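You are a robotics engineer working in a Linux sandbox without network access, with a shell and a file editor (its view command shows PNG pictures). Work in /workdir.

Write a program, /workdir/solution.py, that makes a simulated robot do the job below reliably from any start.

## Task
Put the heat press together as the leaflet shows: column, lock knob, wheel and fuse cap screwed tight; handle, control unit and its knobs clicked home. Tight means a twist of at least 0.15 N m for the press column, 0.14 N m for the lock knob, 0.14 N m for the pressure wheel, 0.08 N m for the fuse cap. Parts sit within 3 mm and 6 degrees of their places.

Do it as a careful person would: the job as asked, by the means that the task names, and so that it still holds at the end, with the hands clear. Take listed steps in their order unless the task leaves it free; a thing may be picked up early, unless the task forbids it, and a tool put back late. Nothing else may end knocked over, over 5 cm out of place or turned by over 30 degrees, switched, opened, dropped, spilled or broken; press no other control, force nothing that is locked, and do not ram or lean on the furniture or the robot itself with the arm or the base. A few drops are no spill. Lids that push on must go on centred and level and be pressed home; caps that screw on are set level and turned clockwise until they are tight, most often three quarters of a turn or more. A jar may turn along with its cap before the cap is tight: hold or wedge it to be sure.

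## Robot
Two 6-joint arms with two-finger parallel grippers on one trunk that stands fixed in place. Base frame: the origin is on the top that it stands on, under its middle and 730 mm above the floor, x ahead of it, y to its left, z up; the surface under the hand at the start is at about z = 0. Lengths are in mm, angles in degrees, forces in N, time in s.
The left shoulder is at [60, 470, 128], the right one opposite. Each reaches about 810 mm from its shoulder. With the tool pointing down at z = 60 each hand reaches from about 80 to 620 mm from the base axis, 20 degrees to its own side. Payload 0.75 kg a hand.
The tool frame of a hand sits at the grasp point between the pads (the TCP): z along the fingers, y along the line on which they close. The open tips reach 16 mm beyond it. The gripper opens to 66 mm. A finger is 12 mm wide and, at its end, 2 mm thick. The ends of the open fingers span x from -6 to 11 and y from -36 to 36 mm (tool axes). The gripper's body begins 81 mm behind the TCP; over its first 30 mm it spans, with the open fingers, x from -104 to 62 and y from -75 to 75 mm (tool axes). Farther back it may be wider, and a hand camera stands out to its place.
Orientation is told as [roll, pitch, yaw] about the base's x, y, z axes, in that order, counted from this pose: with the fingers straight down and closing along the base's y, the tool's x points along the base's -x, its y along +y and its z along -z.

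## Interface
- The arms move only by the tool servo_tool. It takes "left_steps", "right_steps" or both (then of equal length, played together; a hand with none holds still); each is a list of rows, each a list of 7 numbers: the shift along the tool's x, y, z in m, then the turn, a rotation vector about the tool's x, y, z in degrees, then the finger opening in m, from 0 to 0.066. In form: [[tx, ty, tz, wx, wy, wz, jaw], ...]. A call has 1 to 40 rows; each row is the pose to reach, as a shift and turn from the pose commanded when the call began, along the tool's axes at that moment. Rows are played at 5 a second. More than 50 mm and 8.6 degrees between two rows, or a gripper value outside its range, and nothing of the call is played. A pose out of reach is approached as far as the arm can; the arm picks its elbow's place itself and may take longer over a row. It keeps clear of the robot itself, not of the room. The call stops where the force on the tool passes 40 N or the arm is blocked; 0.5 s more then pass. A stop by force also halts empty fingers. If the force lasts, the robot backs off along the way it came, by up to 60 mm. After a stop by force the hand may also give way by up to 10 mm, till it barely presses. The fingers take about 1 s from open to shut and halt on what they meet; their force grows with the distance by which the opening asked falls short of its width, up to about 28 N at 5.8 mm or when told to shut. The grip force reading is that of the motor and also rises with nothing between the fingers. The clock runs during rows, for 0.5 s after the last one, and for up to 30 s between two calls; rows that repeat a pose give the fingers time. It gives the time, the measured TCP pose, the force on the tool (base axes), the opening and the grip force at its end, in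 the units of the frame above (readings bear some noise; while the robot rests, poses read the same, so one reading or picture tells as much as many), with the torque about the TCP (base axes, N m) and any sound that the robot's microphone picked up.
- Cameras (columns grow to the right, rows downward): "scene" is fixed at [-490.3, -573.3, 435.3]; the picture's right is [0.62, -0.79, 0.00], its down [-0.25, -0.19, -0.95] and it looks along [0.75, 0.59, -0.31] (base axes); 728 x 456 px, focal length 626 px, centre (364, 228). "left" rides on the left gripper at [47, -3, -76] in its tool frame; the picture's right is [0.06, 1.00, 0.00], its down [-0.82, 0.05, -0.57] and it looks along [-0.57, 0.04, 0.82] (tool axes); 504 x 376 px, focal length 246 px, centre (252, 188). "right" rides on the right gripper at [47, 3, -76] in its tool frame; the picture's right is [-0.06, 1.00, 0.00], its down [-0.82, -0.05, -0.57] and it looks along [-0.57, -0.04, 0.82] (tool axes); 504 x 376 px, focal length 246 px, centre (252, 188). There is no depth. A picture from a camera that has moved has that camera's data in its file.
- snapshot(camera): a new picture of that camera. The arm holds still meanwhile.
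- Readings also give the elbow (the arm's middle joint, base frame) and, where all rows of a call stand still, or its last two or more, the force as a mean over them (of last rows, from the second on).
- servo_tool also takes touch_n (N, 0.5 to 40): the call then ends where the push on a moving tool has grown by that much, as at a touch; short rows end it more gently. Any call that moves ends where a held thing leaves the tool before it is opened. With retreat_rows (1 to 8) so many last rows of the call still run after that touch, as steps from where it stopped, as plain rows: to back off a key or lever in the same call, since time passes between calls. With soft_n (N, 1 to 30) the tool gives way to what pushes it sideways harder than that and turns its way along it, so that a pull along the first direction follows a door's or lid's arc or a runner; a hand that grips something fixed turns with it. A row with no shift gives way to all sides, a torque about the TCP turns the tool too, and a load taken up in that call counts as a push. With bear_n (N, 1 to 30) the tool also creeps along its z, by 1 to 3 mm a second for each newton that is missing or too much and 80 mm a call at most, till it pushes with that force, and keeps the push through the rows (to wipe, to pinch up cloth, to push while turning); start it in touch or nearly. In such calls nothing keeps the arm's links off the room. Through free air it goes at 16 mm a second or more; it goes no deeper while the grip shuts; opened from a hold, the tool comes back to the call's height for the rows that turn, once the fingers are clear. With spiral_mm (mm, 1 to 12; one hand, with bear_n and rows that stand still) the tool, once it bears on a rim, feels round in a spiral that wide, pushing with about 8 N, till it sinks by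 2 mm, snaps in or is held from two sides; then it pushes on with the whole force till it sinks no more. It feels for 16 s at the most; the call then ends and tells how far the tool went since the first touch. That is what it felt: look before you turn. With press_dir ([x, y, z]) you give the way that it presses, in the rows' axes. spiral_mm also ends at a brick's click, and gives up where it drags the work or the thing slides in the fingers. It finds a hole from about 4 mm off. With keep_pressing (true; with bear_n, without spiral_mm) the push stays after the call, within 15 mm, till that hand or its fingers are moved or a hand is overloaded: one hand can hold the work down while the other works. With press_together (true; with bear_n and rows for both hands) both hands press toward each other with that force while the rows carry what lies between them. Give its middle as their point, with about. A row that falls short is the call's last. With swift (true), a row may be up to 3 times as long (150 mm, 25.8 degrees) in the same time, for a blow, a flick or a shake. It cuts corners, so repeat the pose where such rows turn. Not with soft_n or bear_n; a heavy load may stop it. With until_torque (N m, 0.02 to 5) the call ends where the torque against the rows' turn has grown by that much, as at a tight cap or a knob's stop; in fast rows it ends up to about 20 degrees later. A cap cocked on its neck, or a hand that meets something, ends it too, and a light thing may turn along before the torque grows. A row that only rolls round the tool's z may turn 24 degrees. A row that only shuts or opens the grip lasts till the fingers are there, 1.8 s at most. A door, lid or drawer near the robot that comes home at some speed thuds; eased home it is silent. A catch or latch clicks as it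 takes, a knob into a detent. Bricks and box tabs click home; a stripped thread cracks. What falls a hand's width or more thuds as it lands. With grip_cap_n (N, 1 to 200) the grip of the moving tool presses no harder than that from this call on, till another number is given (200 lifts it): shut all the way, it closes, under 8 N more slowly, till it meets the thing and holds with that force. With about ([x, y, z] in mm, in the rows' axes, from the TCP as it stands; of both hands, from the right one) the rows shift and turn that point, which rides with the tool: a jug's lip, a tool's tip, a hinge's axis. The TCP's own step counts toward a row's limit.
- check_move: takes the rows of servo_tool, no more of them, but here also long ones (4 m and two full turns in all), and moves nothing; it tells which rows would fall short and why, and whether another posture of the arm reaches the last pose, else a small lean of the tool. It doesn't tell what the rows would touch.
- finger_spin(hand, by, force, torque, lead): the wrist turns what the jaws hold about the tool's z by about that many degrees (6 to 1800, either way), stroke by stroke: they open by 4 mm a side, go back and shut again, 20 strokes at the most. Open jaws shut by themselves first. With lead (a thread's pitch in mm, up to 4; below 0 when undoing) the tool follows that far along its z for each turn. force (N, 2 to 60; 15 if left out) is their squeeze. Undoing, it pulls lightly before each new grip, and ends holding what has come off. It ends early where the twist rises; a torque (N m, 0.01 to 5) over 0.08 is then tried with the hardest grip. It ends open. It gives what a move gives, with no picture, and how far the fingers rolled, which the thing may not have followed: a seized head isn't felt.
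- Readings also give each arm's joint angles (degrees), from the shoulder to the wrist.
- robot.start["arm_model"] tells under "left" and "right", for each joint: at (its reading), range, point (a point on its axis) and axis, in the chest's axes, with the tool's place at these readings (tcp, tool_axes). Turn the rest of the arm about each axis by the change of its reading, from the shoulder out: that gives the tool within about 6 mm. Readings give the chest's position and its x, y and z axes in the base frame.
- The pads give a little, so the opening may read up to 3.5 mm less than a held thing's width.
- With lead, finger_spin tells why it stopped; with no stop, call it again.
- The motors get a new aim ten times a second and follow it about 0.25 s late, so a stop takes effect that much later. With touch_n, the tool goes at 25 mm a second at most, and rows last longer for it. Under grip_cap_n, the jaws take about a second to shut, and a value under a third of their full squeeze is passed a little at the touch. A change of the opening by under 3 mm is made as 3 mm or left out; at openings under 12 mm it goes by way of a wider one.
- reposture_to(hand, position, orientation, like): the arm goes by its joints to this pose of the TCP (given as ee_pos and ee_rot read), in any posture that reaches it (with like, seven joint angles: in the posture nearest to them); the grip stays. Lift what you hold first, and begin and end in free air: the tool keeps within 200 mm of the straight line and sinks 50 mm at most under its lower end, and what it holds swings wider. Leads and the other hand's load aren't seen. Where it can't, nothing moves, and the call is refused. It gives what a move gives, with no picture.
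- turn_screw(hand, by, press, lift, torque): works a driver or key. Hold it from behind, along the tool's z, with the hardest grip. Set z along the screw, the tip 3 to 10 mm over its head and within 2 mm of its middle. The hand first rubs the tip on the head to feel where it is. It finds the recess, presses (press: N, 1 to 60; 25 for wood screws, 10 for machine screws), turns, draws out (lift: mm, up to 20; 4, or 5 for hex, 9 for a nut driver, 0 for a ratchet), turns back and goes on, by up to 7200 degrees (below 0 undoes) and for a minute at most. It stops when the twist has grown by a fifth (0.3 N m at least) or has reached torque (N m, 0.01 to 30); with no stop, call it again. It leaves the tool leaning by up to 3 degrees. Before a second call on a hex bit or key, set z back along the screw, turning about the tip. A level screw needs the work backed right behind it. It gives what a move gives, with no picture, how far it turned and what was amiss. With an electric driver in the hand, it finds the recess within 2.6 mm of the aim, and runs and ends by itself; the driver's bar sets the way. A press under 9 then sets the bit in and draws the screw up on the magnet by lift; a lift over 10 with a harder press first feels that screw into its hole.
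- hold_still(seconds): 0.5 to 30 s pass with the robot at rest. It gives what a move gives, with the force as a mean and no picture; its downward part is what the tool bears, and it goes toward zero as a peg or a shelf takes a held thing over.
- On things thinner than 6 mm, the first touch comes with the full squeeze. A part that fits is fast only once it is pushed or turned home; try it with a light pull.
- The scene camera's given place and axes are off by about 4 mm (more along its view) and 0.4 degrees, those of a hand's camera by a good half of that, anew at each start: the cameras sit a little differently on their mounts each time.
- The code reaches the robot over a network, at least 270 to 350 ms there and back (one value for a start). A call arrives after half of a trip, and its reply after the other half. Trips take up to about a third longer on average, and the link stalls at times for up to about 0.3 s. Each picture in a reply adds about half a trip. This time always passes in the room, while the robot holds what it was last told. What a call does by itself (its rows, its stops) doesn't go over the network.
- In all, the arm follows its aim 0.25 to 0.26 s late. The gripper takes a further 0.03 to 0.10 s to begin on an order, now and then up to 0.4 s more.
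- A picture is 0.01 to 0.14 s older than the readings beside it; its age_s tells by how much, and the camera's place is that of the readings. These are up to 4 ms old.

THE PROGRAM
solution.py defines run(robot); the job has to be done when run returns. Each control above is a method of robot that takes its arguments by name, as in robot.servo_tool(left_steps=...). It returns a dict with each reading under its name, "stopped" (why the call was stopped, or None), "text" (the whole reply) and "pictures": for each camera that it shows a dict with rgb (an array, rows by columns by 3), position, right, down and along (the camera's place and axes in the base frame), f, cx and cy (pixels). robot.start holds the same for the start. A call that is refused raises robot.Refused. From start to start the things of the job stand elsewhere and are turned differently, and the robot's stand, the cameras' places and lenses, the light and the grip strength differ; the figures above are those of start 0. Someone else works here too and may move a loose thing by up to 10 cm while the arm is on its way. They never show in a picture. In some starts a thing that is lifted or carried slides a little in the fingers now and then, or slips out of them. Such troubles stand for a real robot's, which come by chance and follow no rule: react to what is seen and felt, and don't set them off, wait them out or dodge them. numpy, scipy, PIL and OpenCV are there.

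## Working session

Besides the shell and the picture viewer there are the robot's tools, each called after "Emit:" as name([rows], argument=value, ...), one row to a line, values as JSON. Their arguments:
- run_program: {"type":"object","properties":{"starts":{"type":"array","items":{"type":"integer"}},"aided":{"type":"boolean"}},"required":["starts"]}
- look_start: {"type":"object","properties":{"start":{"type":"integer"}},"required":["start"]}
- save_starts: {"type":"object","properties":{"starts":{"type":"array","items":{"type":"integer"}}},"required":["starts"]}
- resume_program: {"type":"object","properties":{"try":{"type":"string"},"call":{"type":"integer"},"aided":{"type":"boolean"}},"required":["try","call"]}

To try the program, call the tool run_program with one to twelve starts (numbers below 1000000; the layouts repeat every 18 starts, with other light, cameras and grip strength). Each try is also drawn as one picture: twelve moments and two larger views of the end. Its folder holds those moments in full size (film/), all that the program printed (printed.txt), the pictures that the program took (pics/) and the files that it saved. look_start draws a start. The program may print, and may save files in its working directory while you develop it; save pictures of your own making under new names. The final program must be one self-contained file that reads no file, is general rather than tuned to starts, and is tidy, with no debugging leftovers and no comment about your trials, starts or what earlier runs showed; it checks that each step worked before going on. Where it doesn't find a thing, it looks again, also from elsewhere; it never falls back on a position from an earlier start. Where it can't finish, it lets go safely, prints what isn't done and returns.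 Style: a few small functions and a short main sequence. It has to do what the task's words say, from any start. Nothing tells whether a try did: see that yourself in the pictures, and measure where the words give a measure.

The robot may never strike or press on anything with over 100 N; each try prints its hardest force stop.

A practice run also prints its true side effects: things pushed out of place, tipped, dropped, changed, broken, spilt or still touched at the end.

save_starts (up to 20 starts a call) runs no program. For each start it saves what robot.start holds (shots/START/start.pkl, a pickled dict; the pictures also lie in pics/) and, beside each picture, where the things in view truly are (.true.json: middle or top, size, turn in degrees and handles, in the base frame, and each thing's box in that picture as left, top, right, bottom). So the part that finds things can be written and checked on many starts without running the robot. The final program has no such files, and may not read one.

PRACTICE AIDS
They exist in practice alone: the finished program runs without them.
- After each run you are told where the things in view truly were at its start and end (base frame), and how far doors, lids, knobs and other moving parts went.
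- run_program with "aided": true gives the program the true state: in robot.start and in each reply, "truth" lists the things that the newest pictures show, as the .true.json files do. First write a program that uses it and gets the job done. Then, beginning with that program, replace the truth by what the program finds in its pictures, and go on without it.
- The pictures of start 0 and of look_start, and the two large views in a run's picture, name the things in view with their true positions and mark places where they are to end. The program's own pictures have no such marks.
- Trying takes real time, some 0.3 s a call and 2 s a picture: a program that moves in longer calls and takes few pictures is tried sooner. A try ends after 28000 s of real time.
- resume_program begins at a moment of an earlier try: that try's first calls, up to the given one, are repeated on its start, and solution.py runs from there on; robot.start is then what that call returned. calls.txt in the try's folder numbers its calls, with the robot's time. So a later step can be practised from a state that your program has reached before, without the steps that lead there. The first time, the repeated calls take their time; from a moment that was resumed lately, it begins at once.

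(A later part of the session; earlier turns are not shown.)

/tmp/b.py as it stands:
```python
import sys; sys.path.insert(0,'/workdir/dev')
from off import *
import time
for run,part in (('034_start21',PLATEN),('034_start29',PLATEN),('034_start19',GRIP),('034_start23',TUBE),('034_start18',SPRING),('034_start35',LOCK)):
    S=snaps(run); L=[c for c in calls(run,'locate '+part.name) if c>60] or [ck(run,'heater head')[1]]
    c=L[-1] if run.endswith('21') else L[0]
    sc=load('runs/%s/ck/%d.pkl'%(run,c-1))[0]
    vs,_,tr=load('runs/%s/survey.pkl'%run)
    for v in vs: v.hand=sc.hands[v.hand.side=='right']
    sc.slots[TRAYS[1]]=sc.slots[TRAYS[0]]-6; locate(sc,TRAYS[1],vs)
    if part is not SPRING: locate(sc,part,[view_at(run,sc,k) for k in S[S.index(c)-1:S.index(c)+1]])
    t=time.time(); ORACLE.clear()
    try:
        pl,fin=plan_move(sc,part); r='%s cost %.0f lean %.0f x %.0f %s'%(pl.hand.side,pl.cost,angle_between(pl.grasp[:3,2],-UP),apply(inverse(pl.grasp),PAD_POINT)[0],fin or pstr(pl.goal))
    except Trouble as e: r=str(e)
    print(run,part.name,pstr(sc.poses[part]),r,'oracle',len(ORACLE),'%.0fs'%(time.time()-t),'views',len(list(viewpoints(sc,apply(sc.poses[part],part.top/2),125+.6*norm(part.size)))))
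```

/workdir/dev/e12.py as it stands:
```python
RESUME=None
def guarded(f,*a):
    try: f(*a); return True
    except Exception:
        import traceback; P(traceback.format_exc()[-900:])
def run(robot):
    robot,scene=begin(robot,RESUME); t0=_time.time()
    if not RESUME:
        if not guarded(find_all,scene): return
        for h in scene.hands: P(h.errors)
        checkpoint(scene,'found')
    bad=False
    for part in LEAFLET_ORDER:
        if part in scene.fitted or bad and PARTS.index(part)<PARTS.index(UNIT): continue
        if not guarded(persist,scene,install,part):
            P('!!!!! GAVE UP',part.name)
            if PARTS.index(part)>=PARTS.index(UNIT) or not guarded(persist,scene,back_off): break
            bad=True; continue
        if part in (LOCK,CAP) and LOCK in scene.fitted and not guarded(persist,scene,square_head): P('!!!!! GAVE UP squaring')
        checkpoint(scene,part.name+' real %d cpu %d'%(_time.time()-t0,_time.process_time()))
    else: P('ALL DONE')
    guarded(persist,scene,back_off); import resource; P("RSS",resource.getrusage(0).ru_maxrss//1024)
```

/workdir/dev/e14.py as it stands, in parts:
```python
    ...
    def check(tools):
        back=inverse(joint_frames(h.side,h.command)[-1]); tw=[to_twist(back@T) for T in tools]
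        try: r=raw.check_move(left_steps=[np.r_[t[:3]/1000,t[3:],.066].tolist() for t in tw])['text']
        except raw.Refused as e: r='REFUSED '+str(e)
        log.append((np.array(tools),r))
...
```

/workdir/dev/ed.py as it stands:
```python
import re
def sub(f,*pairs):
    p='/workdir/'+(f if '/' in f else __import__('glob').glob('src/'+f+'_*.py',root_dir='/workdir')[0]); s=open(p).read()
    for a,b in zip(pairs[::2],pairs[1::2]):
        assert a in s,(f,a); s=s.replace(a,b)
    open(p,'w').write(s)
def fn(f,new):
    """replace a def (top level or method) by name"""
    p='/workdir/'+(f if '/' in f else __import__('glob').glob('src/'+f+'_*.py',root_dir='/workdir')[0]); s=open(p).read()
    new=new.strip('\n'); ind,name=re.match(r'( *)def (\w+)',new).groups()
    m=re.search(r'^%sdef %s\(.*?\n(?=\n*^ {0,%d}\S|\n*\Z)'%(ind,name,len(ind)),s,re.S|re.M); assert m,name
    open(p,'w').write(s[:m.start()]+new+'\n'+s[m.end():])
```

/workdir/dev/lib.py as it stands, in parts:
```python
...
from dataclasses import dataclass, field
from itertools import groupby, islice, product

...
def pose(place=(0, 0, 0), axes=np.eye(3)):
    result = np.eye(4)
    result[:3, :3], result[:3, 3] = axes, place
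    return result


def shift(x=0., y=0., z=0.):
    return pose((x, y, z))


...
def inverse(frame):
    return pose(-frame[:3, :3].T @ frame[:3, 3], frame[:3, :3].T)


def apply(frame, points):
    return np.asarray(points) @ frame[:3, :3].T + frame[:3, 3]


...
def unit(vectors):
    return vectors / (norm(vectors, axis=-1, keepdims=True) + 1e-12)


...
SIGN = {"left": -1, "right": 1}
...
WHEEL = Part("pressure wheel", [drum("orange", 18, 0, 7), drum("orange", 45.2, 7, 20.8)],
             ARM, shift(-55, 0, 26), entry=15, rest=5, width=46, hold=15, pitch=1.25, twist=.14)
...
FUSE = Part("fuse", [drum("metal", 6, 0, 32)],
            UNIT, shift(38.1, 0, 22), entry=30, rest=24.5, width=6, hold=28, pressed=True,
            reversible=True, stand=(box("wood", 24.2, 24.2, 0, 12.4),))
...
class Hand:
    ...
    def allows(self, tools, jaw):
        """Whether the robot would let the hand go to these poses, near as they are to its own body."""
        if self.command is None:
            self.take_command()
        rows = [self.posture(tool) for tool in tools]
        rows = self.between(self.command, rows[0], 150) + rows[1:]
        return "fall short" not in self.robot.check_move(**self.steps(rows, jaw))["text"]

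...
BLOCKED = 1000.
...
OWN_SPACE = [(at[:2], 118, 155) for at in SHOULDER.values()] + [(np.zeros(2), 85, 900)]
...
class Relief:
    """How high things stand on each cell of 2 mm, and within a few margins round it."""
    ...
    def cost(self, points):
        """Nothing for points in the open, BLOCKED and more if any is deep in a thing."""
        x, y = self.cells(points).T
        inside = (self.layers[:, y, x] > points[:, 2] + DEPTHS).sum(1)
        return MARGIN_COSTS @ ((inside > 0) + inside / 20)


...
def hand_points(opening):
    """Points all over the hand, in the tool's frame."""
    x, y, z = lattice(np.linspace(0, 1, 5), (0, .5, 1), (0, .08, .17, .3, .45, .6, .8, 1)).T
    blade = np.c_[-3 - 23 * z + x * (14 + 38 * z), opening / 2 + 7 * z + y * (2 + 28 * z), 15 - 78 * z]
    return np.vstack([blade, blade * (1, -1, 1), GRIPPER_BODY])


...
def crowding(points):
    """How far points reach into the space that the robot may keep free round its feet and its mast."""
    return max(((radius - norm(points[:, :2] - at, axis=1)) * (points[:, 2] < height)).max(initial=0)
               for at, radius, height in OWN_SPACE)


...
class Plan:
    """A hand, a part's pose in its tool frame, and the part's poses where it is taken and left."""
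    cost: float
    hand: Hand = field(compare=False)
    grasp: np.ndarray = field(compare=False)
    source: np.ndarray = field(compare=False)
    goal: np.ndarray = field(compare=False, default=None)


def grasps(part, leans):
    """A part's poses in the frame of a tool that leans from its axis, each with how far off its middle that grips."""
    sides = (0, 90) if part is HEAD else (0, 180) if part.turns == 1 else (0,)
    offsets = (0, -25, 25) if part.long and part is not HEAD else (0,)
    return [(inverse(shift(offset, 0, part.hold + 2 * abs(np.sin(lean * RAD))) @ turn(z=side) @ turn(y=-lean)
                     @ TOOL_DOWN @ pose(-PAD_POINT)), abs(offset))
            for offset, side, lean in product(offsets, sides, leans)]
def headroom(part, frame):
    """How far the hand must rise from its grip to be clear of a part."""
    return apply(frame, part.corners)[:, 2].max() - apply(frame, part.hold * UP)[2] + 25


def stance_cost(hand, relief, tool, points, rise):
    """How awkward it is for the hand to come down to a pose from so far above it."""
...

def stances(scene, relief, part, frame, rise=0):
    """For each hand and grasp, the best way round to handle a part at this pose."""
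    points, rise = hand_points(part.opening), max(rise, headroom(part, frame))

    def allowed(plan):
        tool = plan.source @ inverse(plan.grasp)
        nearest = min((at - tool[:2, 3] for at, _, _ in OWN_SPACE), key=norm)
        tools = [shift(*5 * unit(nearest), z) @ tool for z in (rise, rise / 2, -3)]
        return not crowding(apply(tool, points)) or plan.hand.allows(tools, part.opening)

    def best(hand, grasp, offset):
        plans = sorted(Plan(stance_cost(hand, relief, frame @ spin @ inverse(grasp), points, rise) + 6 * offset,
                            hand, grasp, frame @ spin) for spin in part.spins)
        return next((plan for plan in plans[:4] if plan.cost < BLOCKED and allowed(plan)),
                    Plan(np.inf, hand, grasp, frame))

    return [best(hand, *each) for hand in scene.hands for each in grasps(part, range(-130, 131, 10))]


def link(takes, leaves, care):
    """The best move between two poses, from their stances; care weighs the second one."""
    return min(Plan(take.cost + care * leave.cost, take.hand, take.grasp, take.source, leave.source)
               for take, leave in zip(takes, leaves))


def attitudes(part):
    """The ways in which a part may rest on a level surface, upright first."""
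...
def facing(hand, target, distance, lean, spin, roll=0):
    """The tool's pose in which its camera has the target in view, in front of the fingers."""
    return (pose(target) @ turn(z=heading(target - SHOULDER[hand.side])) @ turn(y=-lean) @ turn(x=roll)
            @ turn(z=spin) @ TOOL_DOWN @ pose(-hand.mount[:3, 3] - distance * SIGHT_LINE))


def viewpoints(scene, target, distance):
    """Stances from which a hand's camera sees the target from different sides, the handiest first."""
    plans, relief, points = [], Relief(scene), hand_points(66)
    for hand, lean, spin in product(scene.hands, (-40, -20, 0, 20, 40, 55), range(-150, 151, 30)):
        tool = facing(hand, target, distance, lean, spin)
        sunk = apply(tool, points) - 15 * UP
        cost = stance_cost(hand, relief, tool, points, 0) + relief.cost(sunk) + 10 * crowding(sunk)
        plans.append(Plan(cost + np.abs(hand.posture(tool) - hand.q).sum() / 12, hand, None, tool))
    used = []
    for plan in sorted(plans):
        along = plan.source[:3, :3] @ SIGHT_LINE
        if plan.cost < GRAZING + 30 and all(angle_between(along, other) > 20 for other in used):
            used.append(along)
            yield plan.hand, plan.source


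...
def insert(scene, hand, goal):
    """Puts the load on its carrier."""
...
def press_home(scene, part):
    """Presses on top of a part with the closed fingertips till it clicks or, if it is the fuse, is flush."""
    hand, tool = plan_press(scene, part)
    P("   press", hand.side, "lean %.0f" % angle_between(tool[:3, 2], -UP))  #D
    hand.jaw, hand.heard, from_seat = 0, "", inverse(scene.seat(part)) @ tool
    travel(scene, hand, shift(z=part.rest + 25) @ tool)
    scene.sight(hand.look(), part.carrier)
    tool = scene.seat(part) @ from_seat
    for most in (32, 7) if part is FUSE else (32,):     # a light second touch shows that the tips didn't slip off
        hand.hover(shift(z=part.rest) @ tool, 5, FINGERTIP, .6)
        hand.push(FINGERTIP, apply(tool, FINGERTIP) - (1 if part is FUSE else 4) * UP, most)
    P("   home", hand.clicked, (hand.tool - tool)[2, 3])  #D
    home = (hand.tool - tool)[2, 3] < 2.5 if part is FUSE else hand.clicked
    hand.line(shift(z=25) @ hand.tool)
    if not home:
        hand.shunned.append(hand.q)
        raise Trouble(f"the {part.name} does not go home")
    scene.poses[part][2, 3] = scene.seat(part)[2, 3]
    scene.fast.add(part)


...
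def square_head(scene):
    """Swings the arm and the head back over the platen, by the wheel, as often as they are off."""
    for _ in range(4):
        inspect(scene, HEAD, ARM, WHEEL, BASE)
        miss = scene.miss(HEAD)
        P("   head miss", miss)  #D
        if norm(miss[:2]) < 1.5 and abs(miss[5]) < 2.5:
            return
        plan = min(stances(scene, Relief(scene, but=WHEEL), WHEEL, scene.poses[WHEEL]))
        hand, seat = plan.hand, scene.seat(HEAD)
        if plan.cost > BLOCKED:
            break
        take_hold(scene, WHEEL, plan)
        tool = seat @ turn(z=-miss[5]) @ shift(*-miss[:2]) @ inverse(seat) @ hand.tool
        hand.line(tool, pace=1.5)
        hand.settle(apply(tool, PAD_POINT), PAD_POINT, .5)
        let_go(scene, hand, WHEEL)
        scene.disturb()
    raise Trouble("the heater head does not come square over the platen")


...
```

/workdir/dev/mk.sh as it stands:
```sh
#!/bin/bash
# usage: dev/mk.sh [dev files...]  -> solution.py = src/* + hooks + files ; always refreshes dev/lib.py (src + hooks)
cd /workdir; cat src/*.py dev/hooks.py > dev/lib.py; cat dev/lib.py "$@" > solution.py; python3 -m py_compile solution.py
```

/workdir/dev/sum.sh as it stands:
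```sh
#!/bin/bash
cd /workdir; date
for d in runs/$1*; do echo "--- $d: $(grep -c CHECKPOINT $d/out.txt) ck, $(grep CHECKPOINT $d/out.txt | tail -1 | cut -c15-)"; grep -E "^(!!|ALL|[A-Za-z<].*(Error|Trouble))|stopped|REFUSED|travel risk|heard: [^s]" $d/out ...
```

View /workdir/start0/pics/000_scene.png

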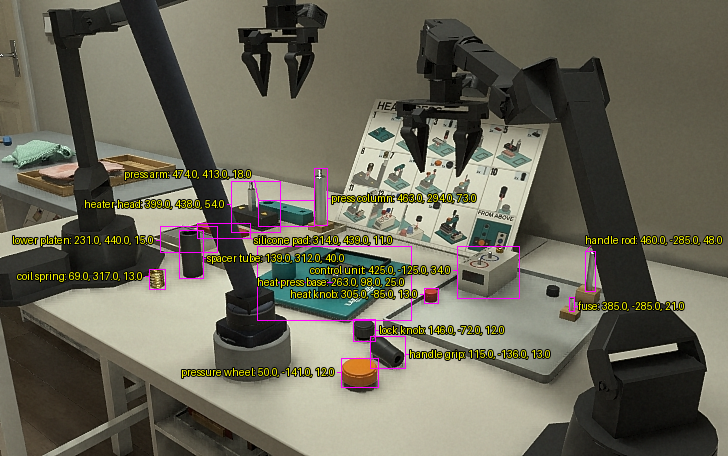

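```bash
cd /workdir && cp -r src src_bak_ctx9 && python3 - <<'E'
import sys; sys.path.insert(0,'dev')
from ed import *
sub('a','from itertools import','from functools import cache, partial\nfrom itertools import')
sub('h','(32, 7) if part is FUSE','(32, 10) if part is FUSE')
sub('g','''    goal: np.ndarray = field(compare=False, default=None)
''','''    goal: np.ndarray = field(compare=False, default=None)
    checks: tuple = field(compare=False, default=())        # what the robot has yet to agree to


def best_of(plans):
    """The cheapest plan that the robot agrees to."""
    usable = sorted(plan for plan in plans if plan.cost < BLOCKED)
    return next((plan for plan in usable if all(check() for check in plan.checks)), Plan(np.inf, None, None, None))
''')
fn('g','''
def stances(scene, relief, part, frame, rise=0):
    """For each hand and grasp, the best few ways round to handle a part at this pose."""
    points, rise = hand_points(part.opening), max(rise, headroom(part, frame))

    def allowed(hand, tool):
        nearest = min((at - tool[:2, 3] for at, _, _ in OWN_SPACE), key=norm)
        tools = [shift(*5 * unit(nearest), z) @ tool for z in (rise, rise / 2, -3)]
        return not crowding(apply(tool, points)) or hand.allows(tools, part.opening)

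    def stance(hand, grasp, offset, spun):
        tool = spun @ inverse(grasp)
        return Plan(stance_cost(hand, relief, tool, points, rise) + 6 * offset, hand, grasp, spun,
                    checks=(cache(partial(allowed, hand, tool)),))

    return [sorted(stance(hand, *each, frame @ spin) for spin in part.spins)[:4]
            for hand in scene.hands for each in grasps(part, range(-130, 131, 10))]
''')
fn('g','''
def link(takes, leaves, care):
    """The best move between two poses, from their stances; care weighs the second one."""
    return best_of(Plan(take.cost + care * leave.cost, take.hand, take.grasp, take.source, leave.source,
                        take.checks + leave.checks)
                   for ways in zip(takes, leaves) for take, leave in product(*ways))
''')
sub('g','''    for hand, lean, spin in product(scene.hands, (-40, -20, 0, 20, 40, 55), range(-150, 151, 30)):
        tool = facing(hand, target, distance, lean, spin)
''','''    for hand, lean, spin, roll in product(scene.hands, (-40, -20, 0, 20, 40, 55), range(-150, 151, 30), (0, 20)):
        tool = facing(hand, target, distance, lean, spin, roll * SIGN[hand.side])
''','+ relief.cost(sunk) + 10 * crowding(sunk)','+ relief.cost(sunk) + 10 * crowding(sunk) + roll')
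sub('h','''plan = min(stances(scene, Relief(scene, but=WHEEL), WHEEL, scene.poses[WHEEL]))''','''plan = best_of(sum(stances(scene, Relief(scene, but=WHEEL), WHEEL, scene.poses[WHEEL]), []))''')
E
dev/mk.sh dev/e12.py && python3 /tmp/b.py; python3 dev/plantab.py 0 1 3 8
```

```text
034_start21 lower platen (164.6 309.5 0.2) yaw 99.8 tilt 0.1 left cost 376 lean 0 x 25 (175.0 60.0 0.0) yaw -90.0 tilt 0.0 oracle 20 3s views 9
034_start29 lower platen (212.6 405.1 6.1) yaw 88.6 tilt 0.1 left cost 315 lean 20 x 0 True oracle 33 3s views 6
034_start19 handle grip (92.8 -79.4 13.4) yaw 114.3 tilt 90.0 right cost 215 lean 120 x -0 (246.4 -94.8 18.6) yaw -123.4 tilt 90.0 oracle 45 5s views 5
034_start23 spacer tube (141.5 367.6 -3.0) yaw -0.0 tilt 0.1 left cost 69 lean 30 x 0 True oracle 1 1s views 6
034_start18 coil spring (66.6 322.3 -0.0) yaw 0.2 tilt 0.0 left cost 56 lean 20 x 0 True oracle 12 1s views 5
034_start35 lock knob (170.6 -174.0 -0.1) yaw -0.2 tilt 9.7 right cost 81 lean 40 x 0 True oracle 0 1s views 12
   column   tube     platen   pad      head     spring   arm      wheel    knob     rod      grip     unit     fuse     knob     knob     cap     
 0 l 0:0    l 0:17   l20:50   l 0:10   l 0:1    l10:40   l 0:4    r10:33   l 0:1    r30:55   r50:88   r 0>97   r40:86   r30:73   r20:48      -     329/0 329/0 329/0 238/0 13s
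 1 l 0:5    l10:34   l20:45   l 0:7    l 0:4    l 0:16   l 0:7    l50:82   l40:69   r50:102  l50:93   r40:83   r30:52      -     l10:25   r30:57   329/0 329/0 329/0 329/10 6s
 3 l 0:0    l 0:13   l 0:4    l 0:7    l 0:4    l 0:15   l 0:6    l40:72   l50:91   r60:103  l50:147  r10:47   r20:34      -     r10:25   r20:38   329/0 329/0 329/0 273/0 9s
 8 l 0:12   l10:36   l20:46   l 0:7    l 0:3    l 0:16   l 0:6    l40:66   l20:37   r50:87   r60:103  r 0:25   r10:15   r 0:15   r 0:9       -     329/0 329/0 329/0 154/0 6s
```

```bash
cd /workdir; df -h /workdir | tail -1; du -sh runs
```

```text
/dev/vda        252G  4.8G   77G   6% /
3.3G	runs
```

Emit:
run_program(starts=[36,37,39,40,41,42,44,47], aided=true)

```text
start 36: the program ran to its end; ended at 3020 s after 1413 calls; force stops 3, the hardest at 43 N; side effects: none; picture: runs/036_start36/film.png
truly, at the start (base frame, mm): heat press base middle [263.0, 98.0, 25.0], turned 10.0 degrees; lower platen middle [231.0, 440.0, 15.0], turned -90.0 degrees; silicone pad middle [314.0, 439.0, 11.0], turned -90.0 degrees; heater head middle [399.0, 438.0, 54.0], turned -90.0 degrees; coil spring middle [69.0, 317.0, 13.0], turned 160.0 degrees; spacer tube middle [139.0, 312.0, 40.0], turned -3.0 degrees; press arm middle [474.0, 413.0, 18.0], turned 0.0 degrees; fuse middle [385.0, -285.0, 21.0], turned -90.0 degrees; press column middle [463.0, 294.0, 73.0], turned -90.0 degrees; lock knob middle [146.0, -72.0, 12.0], turned 87.0 degrees; pressure wheel middle [50.0, -141.0, 12.0], turned -143.0 degrees; handle rod middle [460.0, -285.0, 48.0], turned -90.0 degrees; handle grip middle [115.0, -136.0, 13.0], turned 176.0 degrees; control unit middle [425.0, -125.0, 34.0], turned -90.0 degrees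; heat knob middle [305.0, -85.0, 13.0], turned 140.0 degrees; time knob middle [383.0, -355.0, 8.0], turned -79.0 degrees
truly, at the end (base frame, mm): heat press base middle [263.0, 98.0, 25.0], turned 10.0 degrees; lower platen middle [231.0, 47.0, 50.0], turned 11.0 degrees; silicone pad middle [231.0, 46.0, 62.0], turned 11.0 degrees; heater head middle [232.0, 46.0, 117.0], turned -171.0 degrees; coil spring middle [232.0, 46.0, 111.0], turned -173.0 degrees; spacer tube middle [213.0, 155.0, 85.0], turned -8.0 degrees; press arm middle [222.0, 101.0, 137.0], turned 10.0 degrees; lock knob middle [213.0, 155.0, 162.0], turned 54.0 degrees; pressure wheel middle [232.0, 46.0, 162.0], turned 67.0 degrees; handle rod middle [222.0, 100.0, 175.0], turned -51.0 degrees; handle grip middle [223.0, 100.0, 220.0], turned -7.0 degrees; control unit middle [342.0, 101.0, 42.0], turned 10.0 degrees; time knob middle [341.0, 103.0, 68.0], turned -69.0 degrees; fuse cap middle [335.0, 139.0, 66.0], turned 130.0 degrees; platen tray middle [348.0, 387.0, 10.0], turned -90.0 degrees; control tray middle [345.0, -183.0, 13.0], turned -93.0 degrees
solution.py:105: RuntimeWarning: invalid value encountered in arccos
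  lift, drop = (np.arccos(min((a * a + span * span - b * b) / (2 * a * span), 1)) / RAD

start 37: the program ran to its end; ended at 2783 s after 1297 calls; force stops 2, the hardest at 45 N; side effects: none; picture: runs/036_start37/film.png
truly, at the start (base frame, mm): heat press base middle [341.0, 156.0, 25.0], turned 171.0 degrees; lower platen middle [232.0, 492.0, 15.0], turned -90.0 degrees; silicone pad middle [315.0, 492.0, 11.0], turned -90.0 degrees; heater head middle [400.0, 492.0, 54.0], turned -90.0 degrees; coil spring middle [273.0, 333.0, 18.0], turned -172.0 degrees; spacer tube middle [224.0, 369.0, 45.0], turned 98.0 degrees; press arm middle [475.0, 467.0, 18.0], turned 0.0 degrees; fuse middle [385.0, -235.0, 21.0], turned -90.0 degrees; press column middle [465.0, 348.0, 73.0], turned -90.0 degrees; lock knob middle [232.0, -220.0, 17.0], turned 75.0 degrees; pressure wheel middle [110.0, -244.0, 12.0], turned -7.0 degrees; handle rod middle [460.0, -235.0, 48.0], turned -90.0 degrees; handle grip middle [83.0, -60.0, 13.0], turned -151.0 degrees; control unit middle [405.0, -75.0, 34.0], turned -114.0 degrees; heat knob middle [290.0, -72.0, 13.0], turned 104.0 degrees; time knob middle [436.0, -154.0, 13.0], turned -68.0 degrees
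truly, at the end (base frame, mm): heat press base middle [341.0, 155.0, 25.0], turned 171.0 degrees; lower platen middle [388.0, 193.0, 50.0], turned -9.0 degrees; silicone pad middle [388.0, 193.0, 62.0], turned 171.0 degrees; heater head middle [387.0, 194.0, 117.0], turned 171.0 degrees; coil spring middle [387.0, 193.0, 111.0], turned -122.0 degrees; spacer tube middle [370.0, 85.0, 85.0], turned 75.0 degrees; press arm middle [378.0, 139.0, 137.0], turned 171.0 degrees; lock knob middle [370.0, 85.0, 162.0], turned 81.0 degrees; pressure wheel middle [387.0, 194.0, 162.0], turned 44.0 degrees; handle rod middle [378.0, 139.0, 175.0], turned -159.0 degrees; handle grip middle [378.0, 140.0, 220.0], turned -137.0 degrees; control unit middle [265.0, 178.0, 42.0], turned 171.0 degrees; heat knob middle [271.0, 213.0, 68.0], turned 107.0 degrees; time knob middle [265.0, 176.0, 68.0], turned 72.0 degrees; fuse cap middle [259.0, 140.0, 66.0], turned -37.0 degrees; platen tray middle [350.0, 440.0, 10.0], turned -90.0 degrees

start 39: the program ran to its end; ended at 1169 s after 619 calls; force stops 1, the hardest at 40 N; side effects: none; picture: runs/036_start39/film.png
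truly, at the start (base frame, mm): heat press base middle [333.0, 125.0, 25.0], turned -86.0 degrees; lower platen middle [161.0, 318.0, 10.0], turned 100.0 degrees; silicone pad middle [311.0, 505.0, 11.0], turned -89.0 degrees; heater head middle [396.0, 507.0, 54.0], turned -89.0 degrees; coil spring middle [230.0, 344.0, 18.0], turned -138.0 degrees; spacer tube middle [290.0, 406.0, 45.0], turned 146.0 degrees; press arm middle [471.0, 484.0, 18.0], turned 1.0 degrees; fuse middle [385.0, -235.0, 21.0], turned -90.0 degrees; press column middle [464.0, 364.0, 73.0], turned -89.0 degrees; lock knob middle [70.0, -248.0, 12.0], turned 123.0 degrees; pressure wheel middle [264.0, -217.0, 17.0], turned 56.0 degrees; handle rod middle [460.0, -235.0, 48.0], turned -90.0 degrees; handle grip middle [61.0, -74.0, 13.0], turned -139.0 degrees; control unit middle [425.0, -75.0, 34.0], turned -90.0 degrees; heat knob middle [315.0, -70.0, 13.0], turned -90.0 degrees; time knob middle [457.0, -310.0, 8.0], turned -97.0 degrees
truly, at the end (base frame, mm): heat press base middle [333.0, 125.0, 25.0], turned -86.0 degrees; lower platen middle [161.0, 318.0, 10.0], turned 100.0 degrees; silicone pad middle [311.0, 506.0, 11.0], turned -89.0 degrees; heater head middle [396.0, 507.0, 54.0], turned -89.0 degrees; coil spring middle [230.0, 344.0, 18.0], turned -138.0 degrees; spacer tube middle [290.0, 406.0, 45.0], turned 146.0 degrees; press arm middle [471.0, 484.0, 18.0], turned 1.0 degrees; press column middle [367.0, 275.0, 20.0], turned 42.0 degrees; lock knob middle [70.0, -248.0, 12.0], turned 123.0 degrees; pressure wheel middle [263.0, -218.0, 17.0], turned 55.0 degrees; handle rod middle [459.0, -237.0, 48.0], turned -90.0 degrees; handle grip middle [61.0, -74.0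, 13.0], turned -139.0 degrees; control unit middle [328.0, 46.0, 42.0], turned -86.0 degrees; heat knob middle [293.0, 44.0, 68.0], turned -118.0 degrees; time knob middle [330.0, 46.0, 68.0], turned -107.0 degrees; fuse cap middle [366.0, 49.0, 66.0], turned -115.0 degrees

start 40: the program ran to its end; ended at 2926 s after 1372 calls; force stops 3, the hardest at 40 N; side effects: none; picture: runs/036_start40/film.png
truly, at the start (base frame, mm): heat press base middle [366.0, 93.0, 25.0], turned -172.0 degrees; lower platen middle [235.0, 441.0, 15.0], turned -90.0 degrees; silicone pad middle [315.0, 341.0, 11.0], turned 94.0 degrees; heater head middle [365.0, 480.0, 54.0], turned 3.0 degrees; coil spring middle [122.0, 289.0, 13.0], turned -40.0 degrees; spacer tube middle [145.0, 310.0, 17.0], turned -118.0 degrees; press arm middle [478.0, 417.0, 18.0], turned 0.0 degrees; fuse middle [385.0, -285.0, 21.0], turned -90.0 degrees; press column middle [474.0, 297.0, 73.0], turned -90.0 degrees; lock knob middle [135.0, -127.0, 12.0], turned -63.0 degrees; pressure wheel middle [104.0, -323.0, 12.0], turned 87.0 degrees; handle rod middle [460.0, -285.0, 48.0], turned -90.0 degrees; handle grip middle [136.0, -46.0, 13.0], turned -157.0 degrees; control unit middle [425.0, -125.0, 34.0], turned -90.0 degrees; heat knob middle [292.0, -114.0, 13.0], turned -11.0 degrees; time knob middle [302.0, -365.0, 8.0], turned 99.0 degrees
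truly, at the end (base frame, mm): heat press base middle [366.0, 93.0, 25.0], turned -172.0 degrees; lower platen middle [400.0, 143.0, 50.0], turned 9.0 degrees; silicone pad middle [400.0, 142.0, 62.0], turned -171.0 degrees; heater head middle [401.0, 143.0, 117.0], turned 8.0 degrees; spacer tube middle [415.0, 34.0, 85.0], turned -97.0 degrees; press arm middle [407.0, 88.0, 137.0], turned -173.0 degrees; lock knob middle [415.0, 34.0, 162.0], turned 2.0 degrees; pressure wheel middle [401.0, 143.0, 162.0], turned -177.0 degrees; handle rod middle [407.0, 89.0, 175.0], turned 52.0 degrees; handle grip middle [407.0, 89.0, 220.0], turned 159.0 degrees; control unit middle [287.0, 92.0, 42.0], turned -172.0 degrees; heat knob middle [283.0, 128.0, 68.0], turned 0.0 degrees; time knob middle [288.0, 90.0, 68.0], turned 135.0 degrees; fuse cap middle [293.0, 54.0, 66.0], turned -36.0 degrees; platen tray middle [358.0, 389.0, 10.0], turned -90.0 degrees; control tray middle [349.0, -200.0, 13.0], turned -90.0 degrees

start 41: the program ran to its end; ended at 2835 s after 1341 calls; force stops 1, the hardest at 40 N; side effects: none; picture: runs/036_start41/film.png
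truly, at the start (base frame, mm): heat press base middle [294.0, 35.0, 25.0], turned 161.0 degrees; lower platen middle [232.0, 392.0, 15.0], turned -90.0 degrees; silicone pad middle [293.0, 273.0, 11.0], turned 12.0 degrees; heater head middle [400.0, 392.0, 54.0], turned -90.0 degrees; coil spring middle [107.0, 220.0, 13.0], turned 77.0 degrees; spacer tube middle [144.0, 365.0, 40.0], turned 158.0 degrees; press arm middle [475.0, 367.0, 18.0], turned 0.0 degrees; fuse middle [385.0, -335.0, 21.0], turned -90.0 degrees; press column middle [465.0, 248.0, 73.0], turned -90.0 degrees; lock knob middle [233.0, -181.0, 17.0], turned -2.0 degrees; pressure wheel middle [96.0, -145.0, 12.0], turned 168.0 degrees; handle rod middle [460.0, -335.0, 48.0], turned -90.0 degrees; handle grip middle [165.0, -360.0, 13.0], turned 40.0 degrees; control unit middle [425.0, -175.0, 34.0], turned -90.0 degrees; heat knob middle [315.0, -170.0, 13.0], turned -90.0 degrees; time knob middle [544.0, -382.0, 8.0], turned -115.0 degrees
truly, at the end (base frame, mm): heat press base middle [294.0, 35.0, 25.0], turned 161.0 degrees; lower platen middle [347.0, 64.0, 50.0], turned -19.0 degrees; silicone pad middle [348.0, 65.0, 62.0], turned -19.0 degrees; heater head middle [348.0, 65.0, 117.0], turned 160.0 degrees; coil spring middle [349.0, 65.0, 111.0], turned 118.0 degrees; spacer tube middle [311.0, -39.0, 85.0], turned -58.0 degrees; press arm middle [329.0, 13.0, 137.0], turned 161.0 degrees; lock knob middle [311.0, -39.0, 162.0], turned 29.0 degrees; pressure wheel middle [348.0, 65.0, 162.0], turned -106.0 degrees; handle rod middle [329.0, 13.0, 175.0], turned -48.0 degrees; handle grip middle [329.0, 13.0, 220.0], turned -36.0 degrees; control unit middle [224.0, 70.0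, 42.0], turned 161.0 degrees; heat knob middle [236.0, 104.0, 68.0], turned -64.0 degrees; time knob middle [223.0, 69.0, 68.0], turned -44.0 degrees; fuse cap middle [211.0, 35.0, 66.0], turned 68.0 degrees; platen tray middle [350.0, 340.0, 10.0], turned -90.0 degrees

start 42: the program ran to its end; ended at 2876 s after 1362 calls; force stops 2, the hardest at 40 N; side effects: none; picture: runs/036_start42/film.png
truly, at the start (base frame, mm): heat press base middle [330.0, 112.0, 25.0], turned -96.0 degrees; lower platen middle [265.0, 425.0, 15.0], turned 15.0 degrees; silicone pad middle [320.0, 335.0, 11.0], turned -4.0 degrees; heater head middle [400.0, 442.0, 54.0], turned -90.0 degrees; coil spring middle [50.0, 328.0, 13.0], turned 47.0 degrees; spacer tube middle [109.0, 264.0, 40.0], turned 29.0 degrees; press arm middle [475.0, 417.0, 18.0], turned 0.0 degrees; fuse middle [385.0, -285.0, 21.0], turned -90.0 degrees; press column middle [465.0, 298.0, 73.0], turned -90.0 degrees; lock knob middle [52.0, -92.0, 12.0], turned -155.0 degrees; pressure wheel middle [264.0, -93.0, 17.0], turned 34.0 degrees; handle rod middle [460.0, -285.0, 48.0], turned -90.0 degrees; handle grip middle [124.0, -290.0, 13.0], turned -98.0 degrees; control unit middle [425.0, -125.0, 34.0], turned -90.0 degrees; heat knob middle [331.0, -108.0, 13.0], turned 50.0 degrees; time knob middle [369.0, -180.0, 13.0], turned -19.0 degrees
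truly, at the end (base frame, mm): heat press base middle [330.0, 112.0, 25.0], turned -96.0 degrees; lower platen middle [290.0, 157.0, 50.0], turned -97.0 degrees; silicone pad middle [290.0, 157.0, 62.0], turned -97.0 degrees; heater head middle [290.0, 156.0, 117.0], turned -100.0 degrees; coil spring middle [290.0, 156.0, 111.0], turned 84.0 degrees; spacer tube middle [399.0, 144.0, 85.0], turned 68.0 degrees; press arm middle [345.0, 150.0, 137.0], turned -96.0 degrees; press column middle [399.0, 144.0, 99.0], turned -110.0 degrees; lock knob middle [440.0, -21.0, 16.0], turned 174.0 degrees; pressure wheel middle [290.0, 156.0, 162.0], turned 70.0 degrees; handle rod middle [459.0, -286.0, 48.0], turned -90.0 degrees; handle grip middle [124.0, -290.0, 13.0], turned -98.0 degrees; control unit middle [312.0, 36.0, 42.0], turned -96.0 degrees; heat knob middle [276.0, 40.0, 68.0], turned -30.0 degrees; time knob middle [314.0, 35.0, 68.0], turned 2.0 degrees; fuse cap middle [349.0, 31.0, 66.0], turned -150.0 degrees

start 44: the program ran to its end; ended at 4684 s after 2286 calls; force stops 1, the hardest at 40 N; side effects: none; picture: runs/036_start44/film.png
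truly, at the start (base frame, mm): heat press base middle [348.0, 76.0, 25.0], turned -96.0 degrees; lower platen middle [232.0, 442.0, 15.0], turned -90.0 degrees; silicone pad middle [315.0, 442.0, 11.0], turned -90.0 degrees; heater head middle [400.0, 442.0, 54.0], turned -90.0 degrees; coil spring middle [127.0, 291.0, 13.0], turned -40.0 degrees; spacer tube middle [239.0, 290.0, 45.0], turned 20.0 degrees; press arm middle [475.0, 417.0, 18.0], turned 0.0 degrees; fuse middle [385.0, -285.0, 21.0], turned -90.0 degrees; press column middle [465.0, 298.0, 73.0], turned -90.0 degrees; lock knob middle [210.0, -150.0, 17.0], turned -93.0 degrees; pressure wheel middle [144.0, -220.0, 12.0], turned 151.0 degrees; handle rod middle [460.0, -285.0, 48.0], turned -90.0 degrees; handle grip middle [216.0, -100.0, 18.0], turned 102.0 degrees; control unit middle [425.0, -125.0, 34.0], turned -90.0 degrees; heat knob middle [281.0, -86.0, 13.0], turned -137.0 degrees; time knob middle [342.0, -257.0, 13.0], turned 121.0 degrees
truly, at the end (base frame, mm):

start 47: the program ran to its end; ended at 3629 s after 1772 calls; force stops 5, the hardest at 41 N; side effects: none; picture: runs/036_start47/film.png
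truly, at the start (base frame, mm): heat press base middle [357.0, 31.0, 25.0], turned 6.0 degrees; lower platen middle [219.0, 404.0, 15.0], turned -91.0 degrees; silicone pad middle [302.0, 403.0, 11.0], turned -91.0 degrees; heater head middle [373.0, 354.0, 54.0], turned -99.0 degrees; coil spring middle [230.0, 306.0, 18.0], turned 12.0 degrees; spacer tube middle [211.0, 249.0, 45.0], turned -15.0 degrees; press arm middle [461.0, 375.0, 18.0], turned -1.0 degrees; fuse middle [385.0, -335.0, 21.0], turned -90.0 degrees; press column middle [449.0, 256.0, 73.0], turned -91.0 degrees; lock knob middle [101.0, -138.0, 12.0], turned -175.0 degrees; pressure wheel middle [111.0, -332.0, 12.0], turned -168.0 degrees; handle rod middle [460.0, -335.0, 48.0], turned -90.0 degrees; handle grip middle [262.0, -166.0, 18.0], turned -139.0 degrees; control unit middle [425.0, -175.0, 34.0], turned -90.0 degrees; heat knob middle [342.0, -136.0, 13.0], turned 152.0 degrees; time knob middle [232.0, -410.0, 8.0], turned -179.0 degrees
truly, at the end (base frame, mm): heat press base middle [357.0, 31.0, 25.0], turned 6.0 degrees; lower platen middle [323.0, -18.0, 50.0], turned 7.0 degrees; silicone pad middle [323.0, -18.0, 62.0], turned 7.0 degrees; heater head middle [323.0, -18.0, 117.0], turned -173.0 degrees; coil spring middle [323.0, -19.0, 111.0], turned 3.0 degrees; spacer tube middle [311.0, 91.0, 85.0], turned -25.0 degrees; press arm middle [317.0, 36.0, 137.0], turned 6.0 degrees; lock knob middle [310.0, 91.0, 162.0], turned -91.0 degrees; pressure wheel middle [323.0, -18.0, 162.0], turned -57.0 degrees; handle rod middle [317.0, 36.0, 175.0], turned -53.0 degrees; handle grip middle [317.0, 36.0, 220.0], turned -78.0 degrees; control unit middle [436.0, 29.0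, 42.0], turned 6.0 degrees; heat knob middle [440.0, -6.0, 68.0], turned 148.0 degrees; time knob middle [436.0, 31.0, 68.0], turned 142.0 degrees; fuse cap middle [432.0, 67.0, 66.0], turned 83.0 degrees; platen tray middle [336.0, 350.0, 10.0], turned -91.0 degrees
```

```bash
cd /workdir && dev/sum.sh 036 16
```

```text
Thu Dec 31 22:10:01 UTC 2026
--- runs/036_start36: 17 ck, fuse cap real 2802 cpu 190 call 1410
!!!!! TROUBLE 437 the pressure wheel is not where it was
   [1066 servo_tool t=2293.0] stopped in row 5 (right hand): force at 43 N 
   [1092 servo_tool t=2344.3] stopped in row 5 (left hand): force at 40 N 
!!!!! TROUBLE 1105 the fuse does not go home
   [1134 servo_tool t=2425.4] stopped in row 5 (left hand): force at 41 N 
ALL DONE
--- runs/036_start37: 17 ck, fuse cap real 2489 cpu 185 call 1294
!!!!! TROUBLE 296 the silicone pad is not where it was
   [939 servo_tool t=2004.3] stopped in row 5 (right hand): force at 40 N 
   [1012 servo_tool t=2158.0] stopped in row 4 (right hand): the held thing left the tool; the commanded pose is now the measured 
   [1044 servo_tool t=2220.5] stopped in row 3 (left hand): force at 45 N 
   [1092 servo_tool t=2317.8] heard: pop, snap
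ALL DONE
--- runs/036_start39: 6 ck, fuse cap real 995 cpu 125 call 616
!!!!! TROUBLE 86 the press column does not sit in its place
!!!!! TROUBLE 157 the press column is not where it was
!!!!! TROUBLE 200 the press column is not where it was
!!!!! TROUBLE 243 the press column is not where it was
!!!!! TROUBLE 284 the press column is not where it was
<run_path>.Trouble: the press column is not where it was
!!!!! GAVE UP press column
   [424 servo_tool t=727.3] stopped in row 5 (left hand): force at 40 N 
   [569 servo_tool t=1048.6] heard: pop
ALL DONE
--- runs/036_start40: 17 ck, fuse cap real 2639 cpu 179 call 1369
   [1042 servo_tool t=2245.8] stopped in row 3 (right hand): force at 40 N 
   [1143 servo_tool t=2443.1] stopped in row 2 (left hand): force at 40 N 
   [1198 servo_tool t=2545.4] heard: snap / stopped in row 5 (right hand): force at 40 N 
   [1296 servo_tool t=2758.3] heard: pop
ALL DONE
--- runs/036_start41: 17 ck, fuse cap real 2532 cpu 195 call 1338
   travel risk 1336.3731908840052 1336.3731908840052
!!!!! TROUBLE 815 the right hand has no free way
   travel risk 10896.512788499807 10896.512788499807
!!!!! TROUBLE 857 the right hand has no free way
   travel risk 9647.239521964664 8323.86841791564
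!!!!! TROUBLE 890 the right hand has no free way
   travel risk 119.42842201744025 72.765
   [1113 servo_tool t=2328.9] stopped in row 5 (left hand): force at 40 N 
   [1208 servo_tool t=2529.5] heard: pop
   [1276 servo_tool t=2682.9] heard: pop
ALL DONE
--- runs/036_start42: 14 ck, fuse cap real 2395 cpu 188 call 1359
!!!!! TROUBLE 275 the lower platen does not sit in its place
!!!!! TROUBLE 312 the lower platen does not sit in its place
!!!!! TROUBLE 351 the lower platen does not sit in its place
   [761 servo_tool t=1644.8] heard: thud
!!!!! TROUBLE 770 the lock knob does not sit in its place
!!!!! TROUBLE 779 the lock knob is not where it was
!!!!! TROUBLE 789 the lock knob is not where it was
!!!!! TROUBLE 799 the lock knob is not where it was
!!!!! TROUBLE 922 the lock knob does not go into its place
<run_path>.Trouble: the lock knob does not go into its place
!!!!! GAVE UP lock knob
   [1128 servo_tool t=2361.8] stopped in row 3 (right hand): force at 40 N 
   [1156 servo_tool t=2416.9] stopped in row 5 (left hand): force at 40 N 
   [1306 servo_tool t=2745.9] heard: pop
ALL DONE
--- runs/036_start44: 16 ck, heat knob real 2973 cpu 185 call 1616
   travel risk 422.695 0.0
   [997 servo_tool t=2174.7] stopped in row 5 (right hand): force at 40 N 
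!!!!! TROUBLE 1201 the time knob does not go into its place
!!!!! TROUBLE 1351 the time knob does not go into its place
!!!!! TROUBLE 1571 the heat knob does not go into its place
!!!!! TROUBLE 1741 the fuse cap does not go into its place
!!!!! TROUBLE 1879 the fuse cap does not go into its place
!!!!! TROUBLE 1998 the fuse cap does not go into its place
!!!!! TROUBLE 2132 the fuse cap does not go into its place
!!!!! TROUBLE 2276 the fuse cap does not go into its place
<run_path>.Trouble: the fuse cap does not go into its place
!!!!! GAVE UP fuse cap
--- runs/036_start47: 17 ck, fuse cap real 3112 cpu 234 call 1769
!!!!! TROUBLE 448 the lower platen does not go into its place
   [462 servo_tool t=908.6] stopped in row 9 (left hand): force at 41 N 
!!!!! TROUBLE 642 the lower platen does not go into its place
   [656 servo_tool t=1271.3] stopped in row 9 (left hand): force at 40 N 
!!!!! TROUBLE 1075 the lock knob does not sit in its place
   [1545 servo_tool t=3115.2] stopped in row 3 (right hand): force at 40 N 
   [1578 servo_tool t=3181.2] stopped in row 5 (left hand): force at 40 N 
   [1664 servo_tool t=3361.5] heard: snap / stopped in row 4 (right hand): force at 40 N 
ALL DONE
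```

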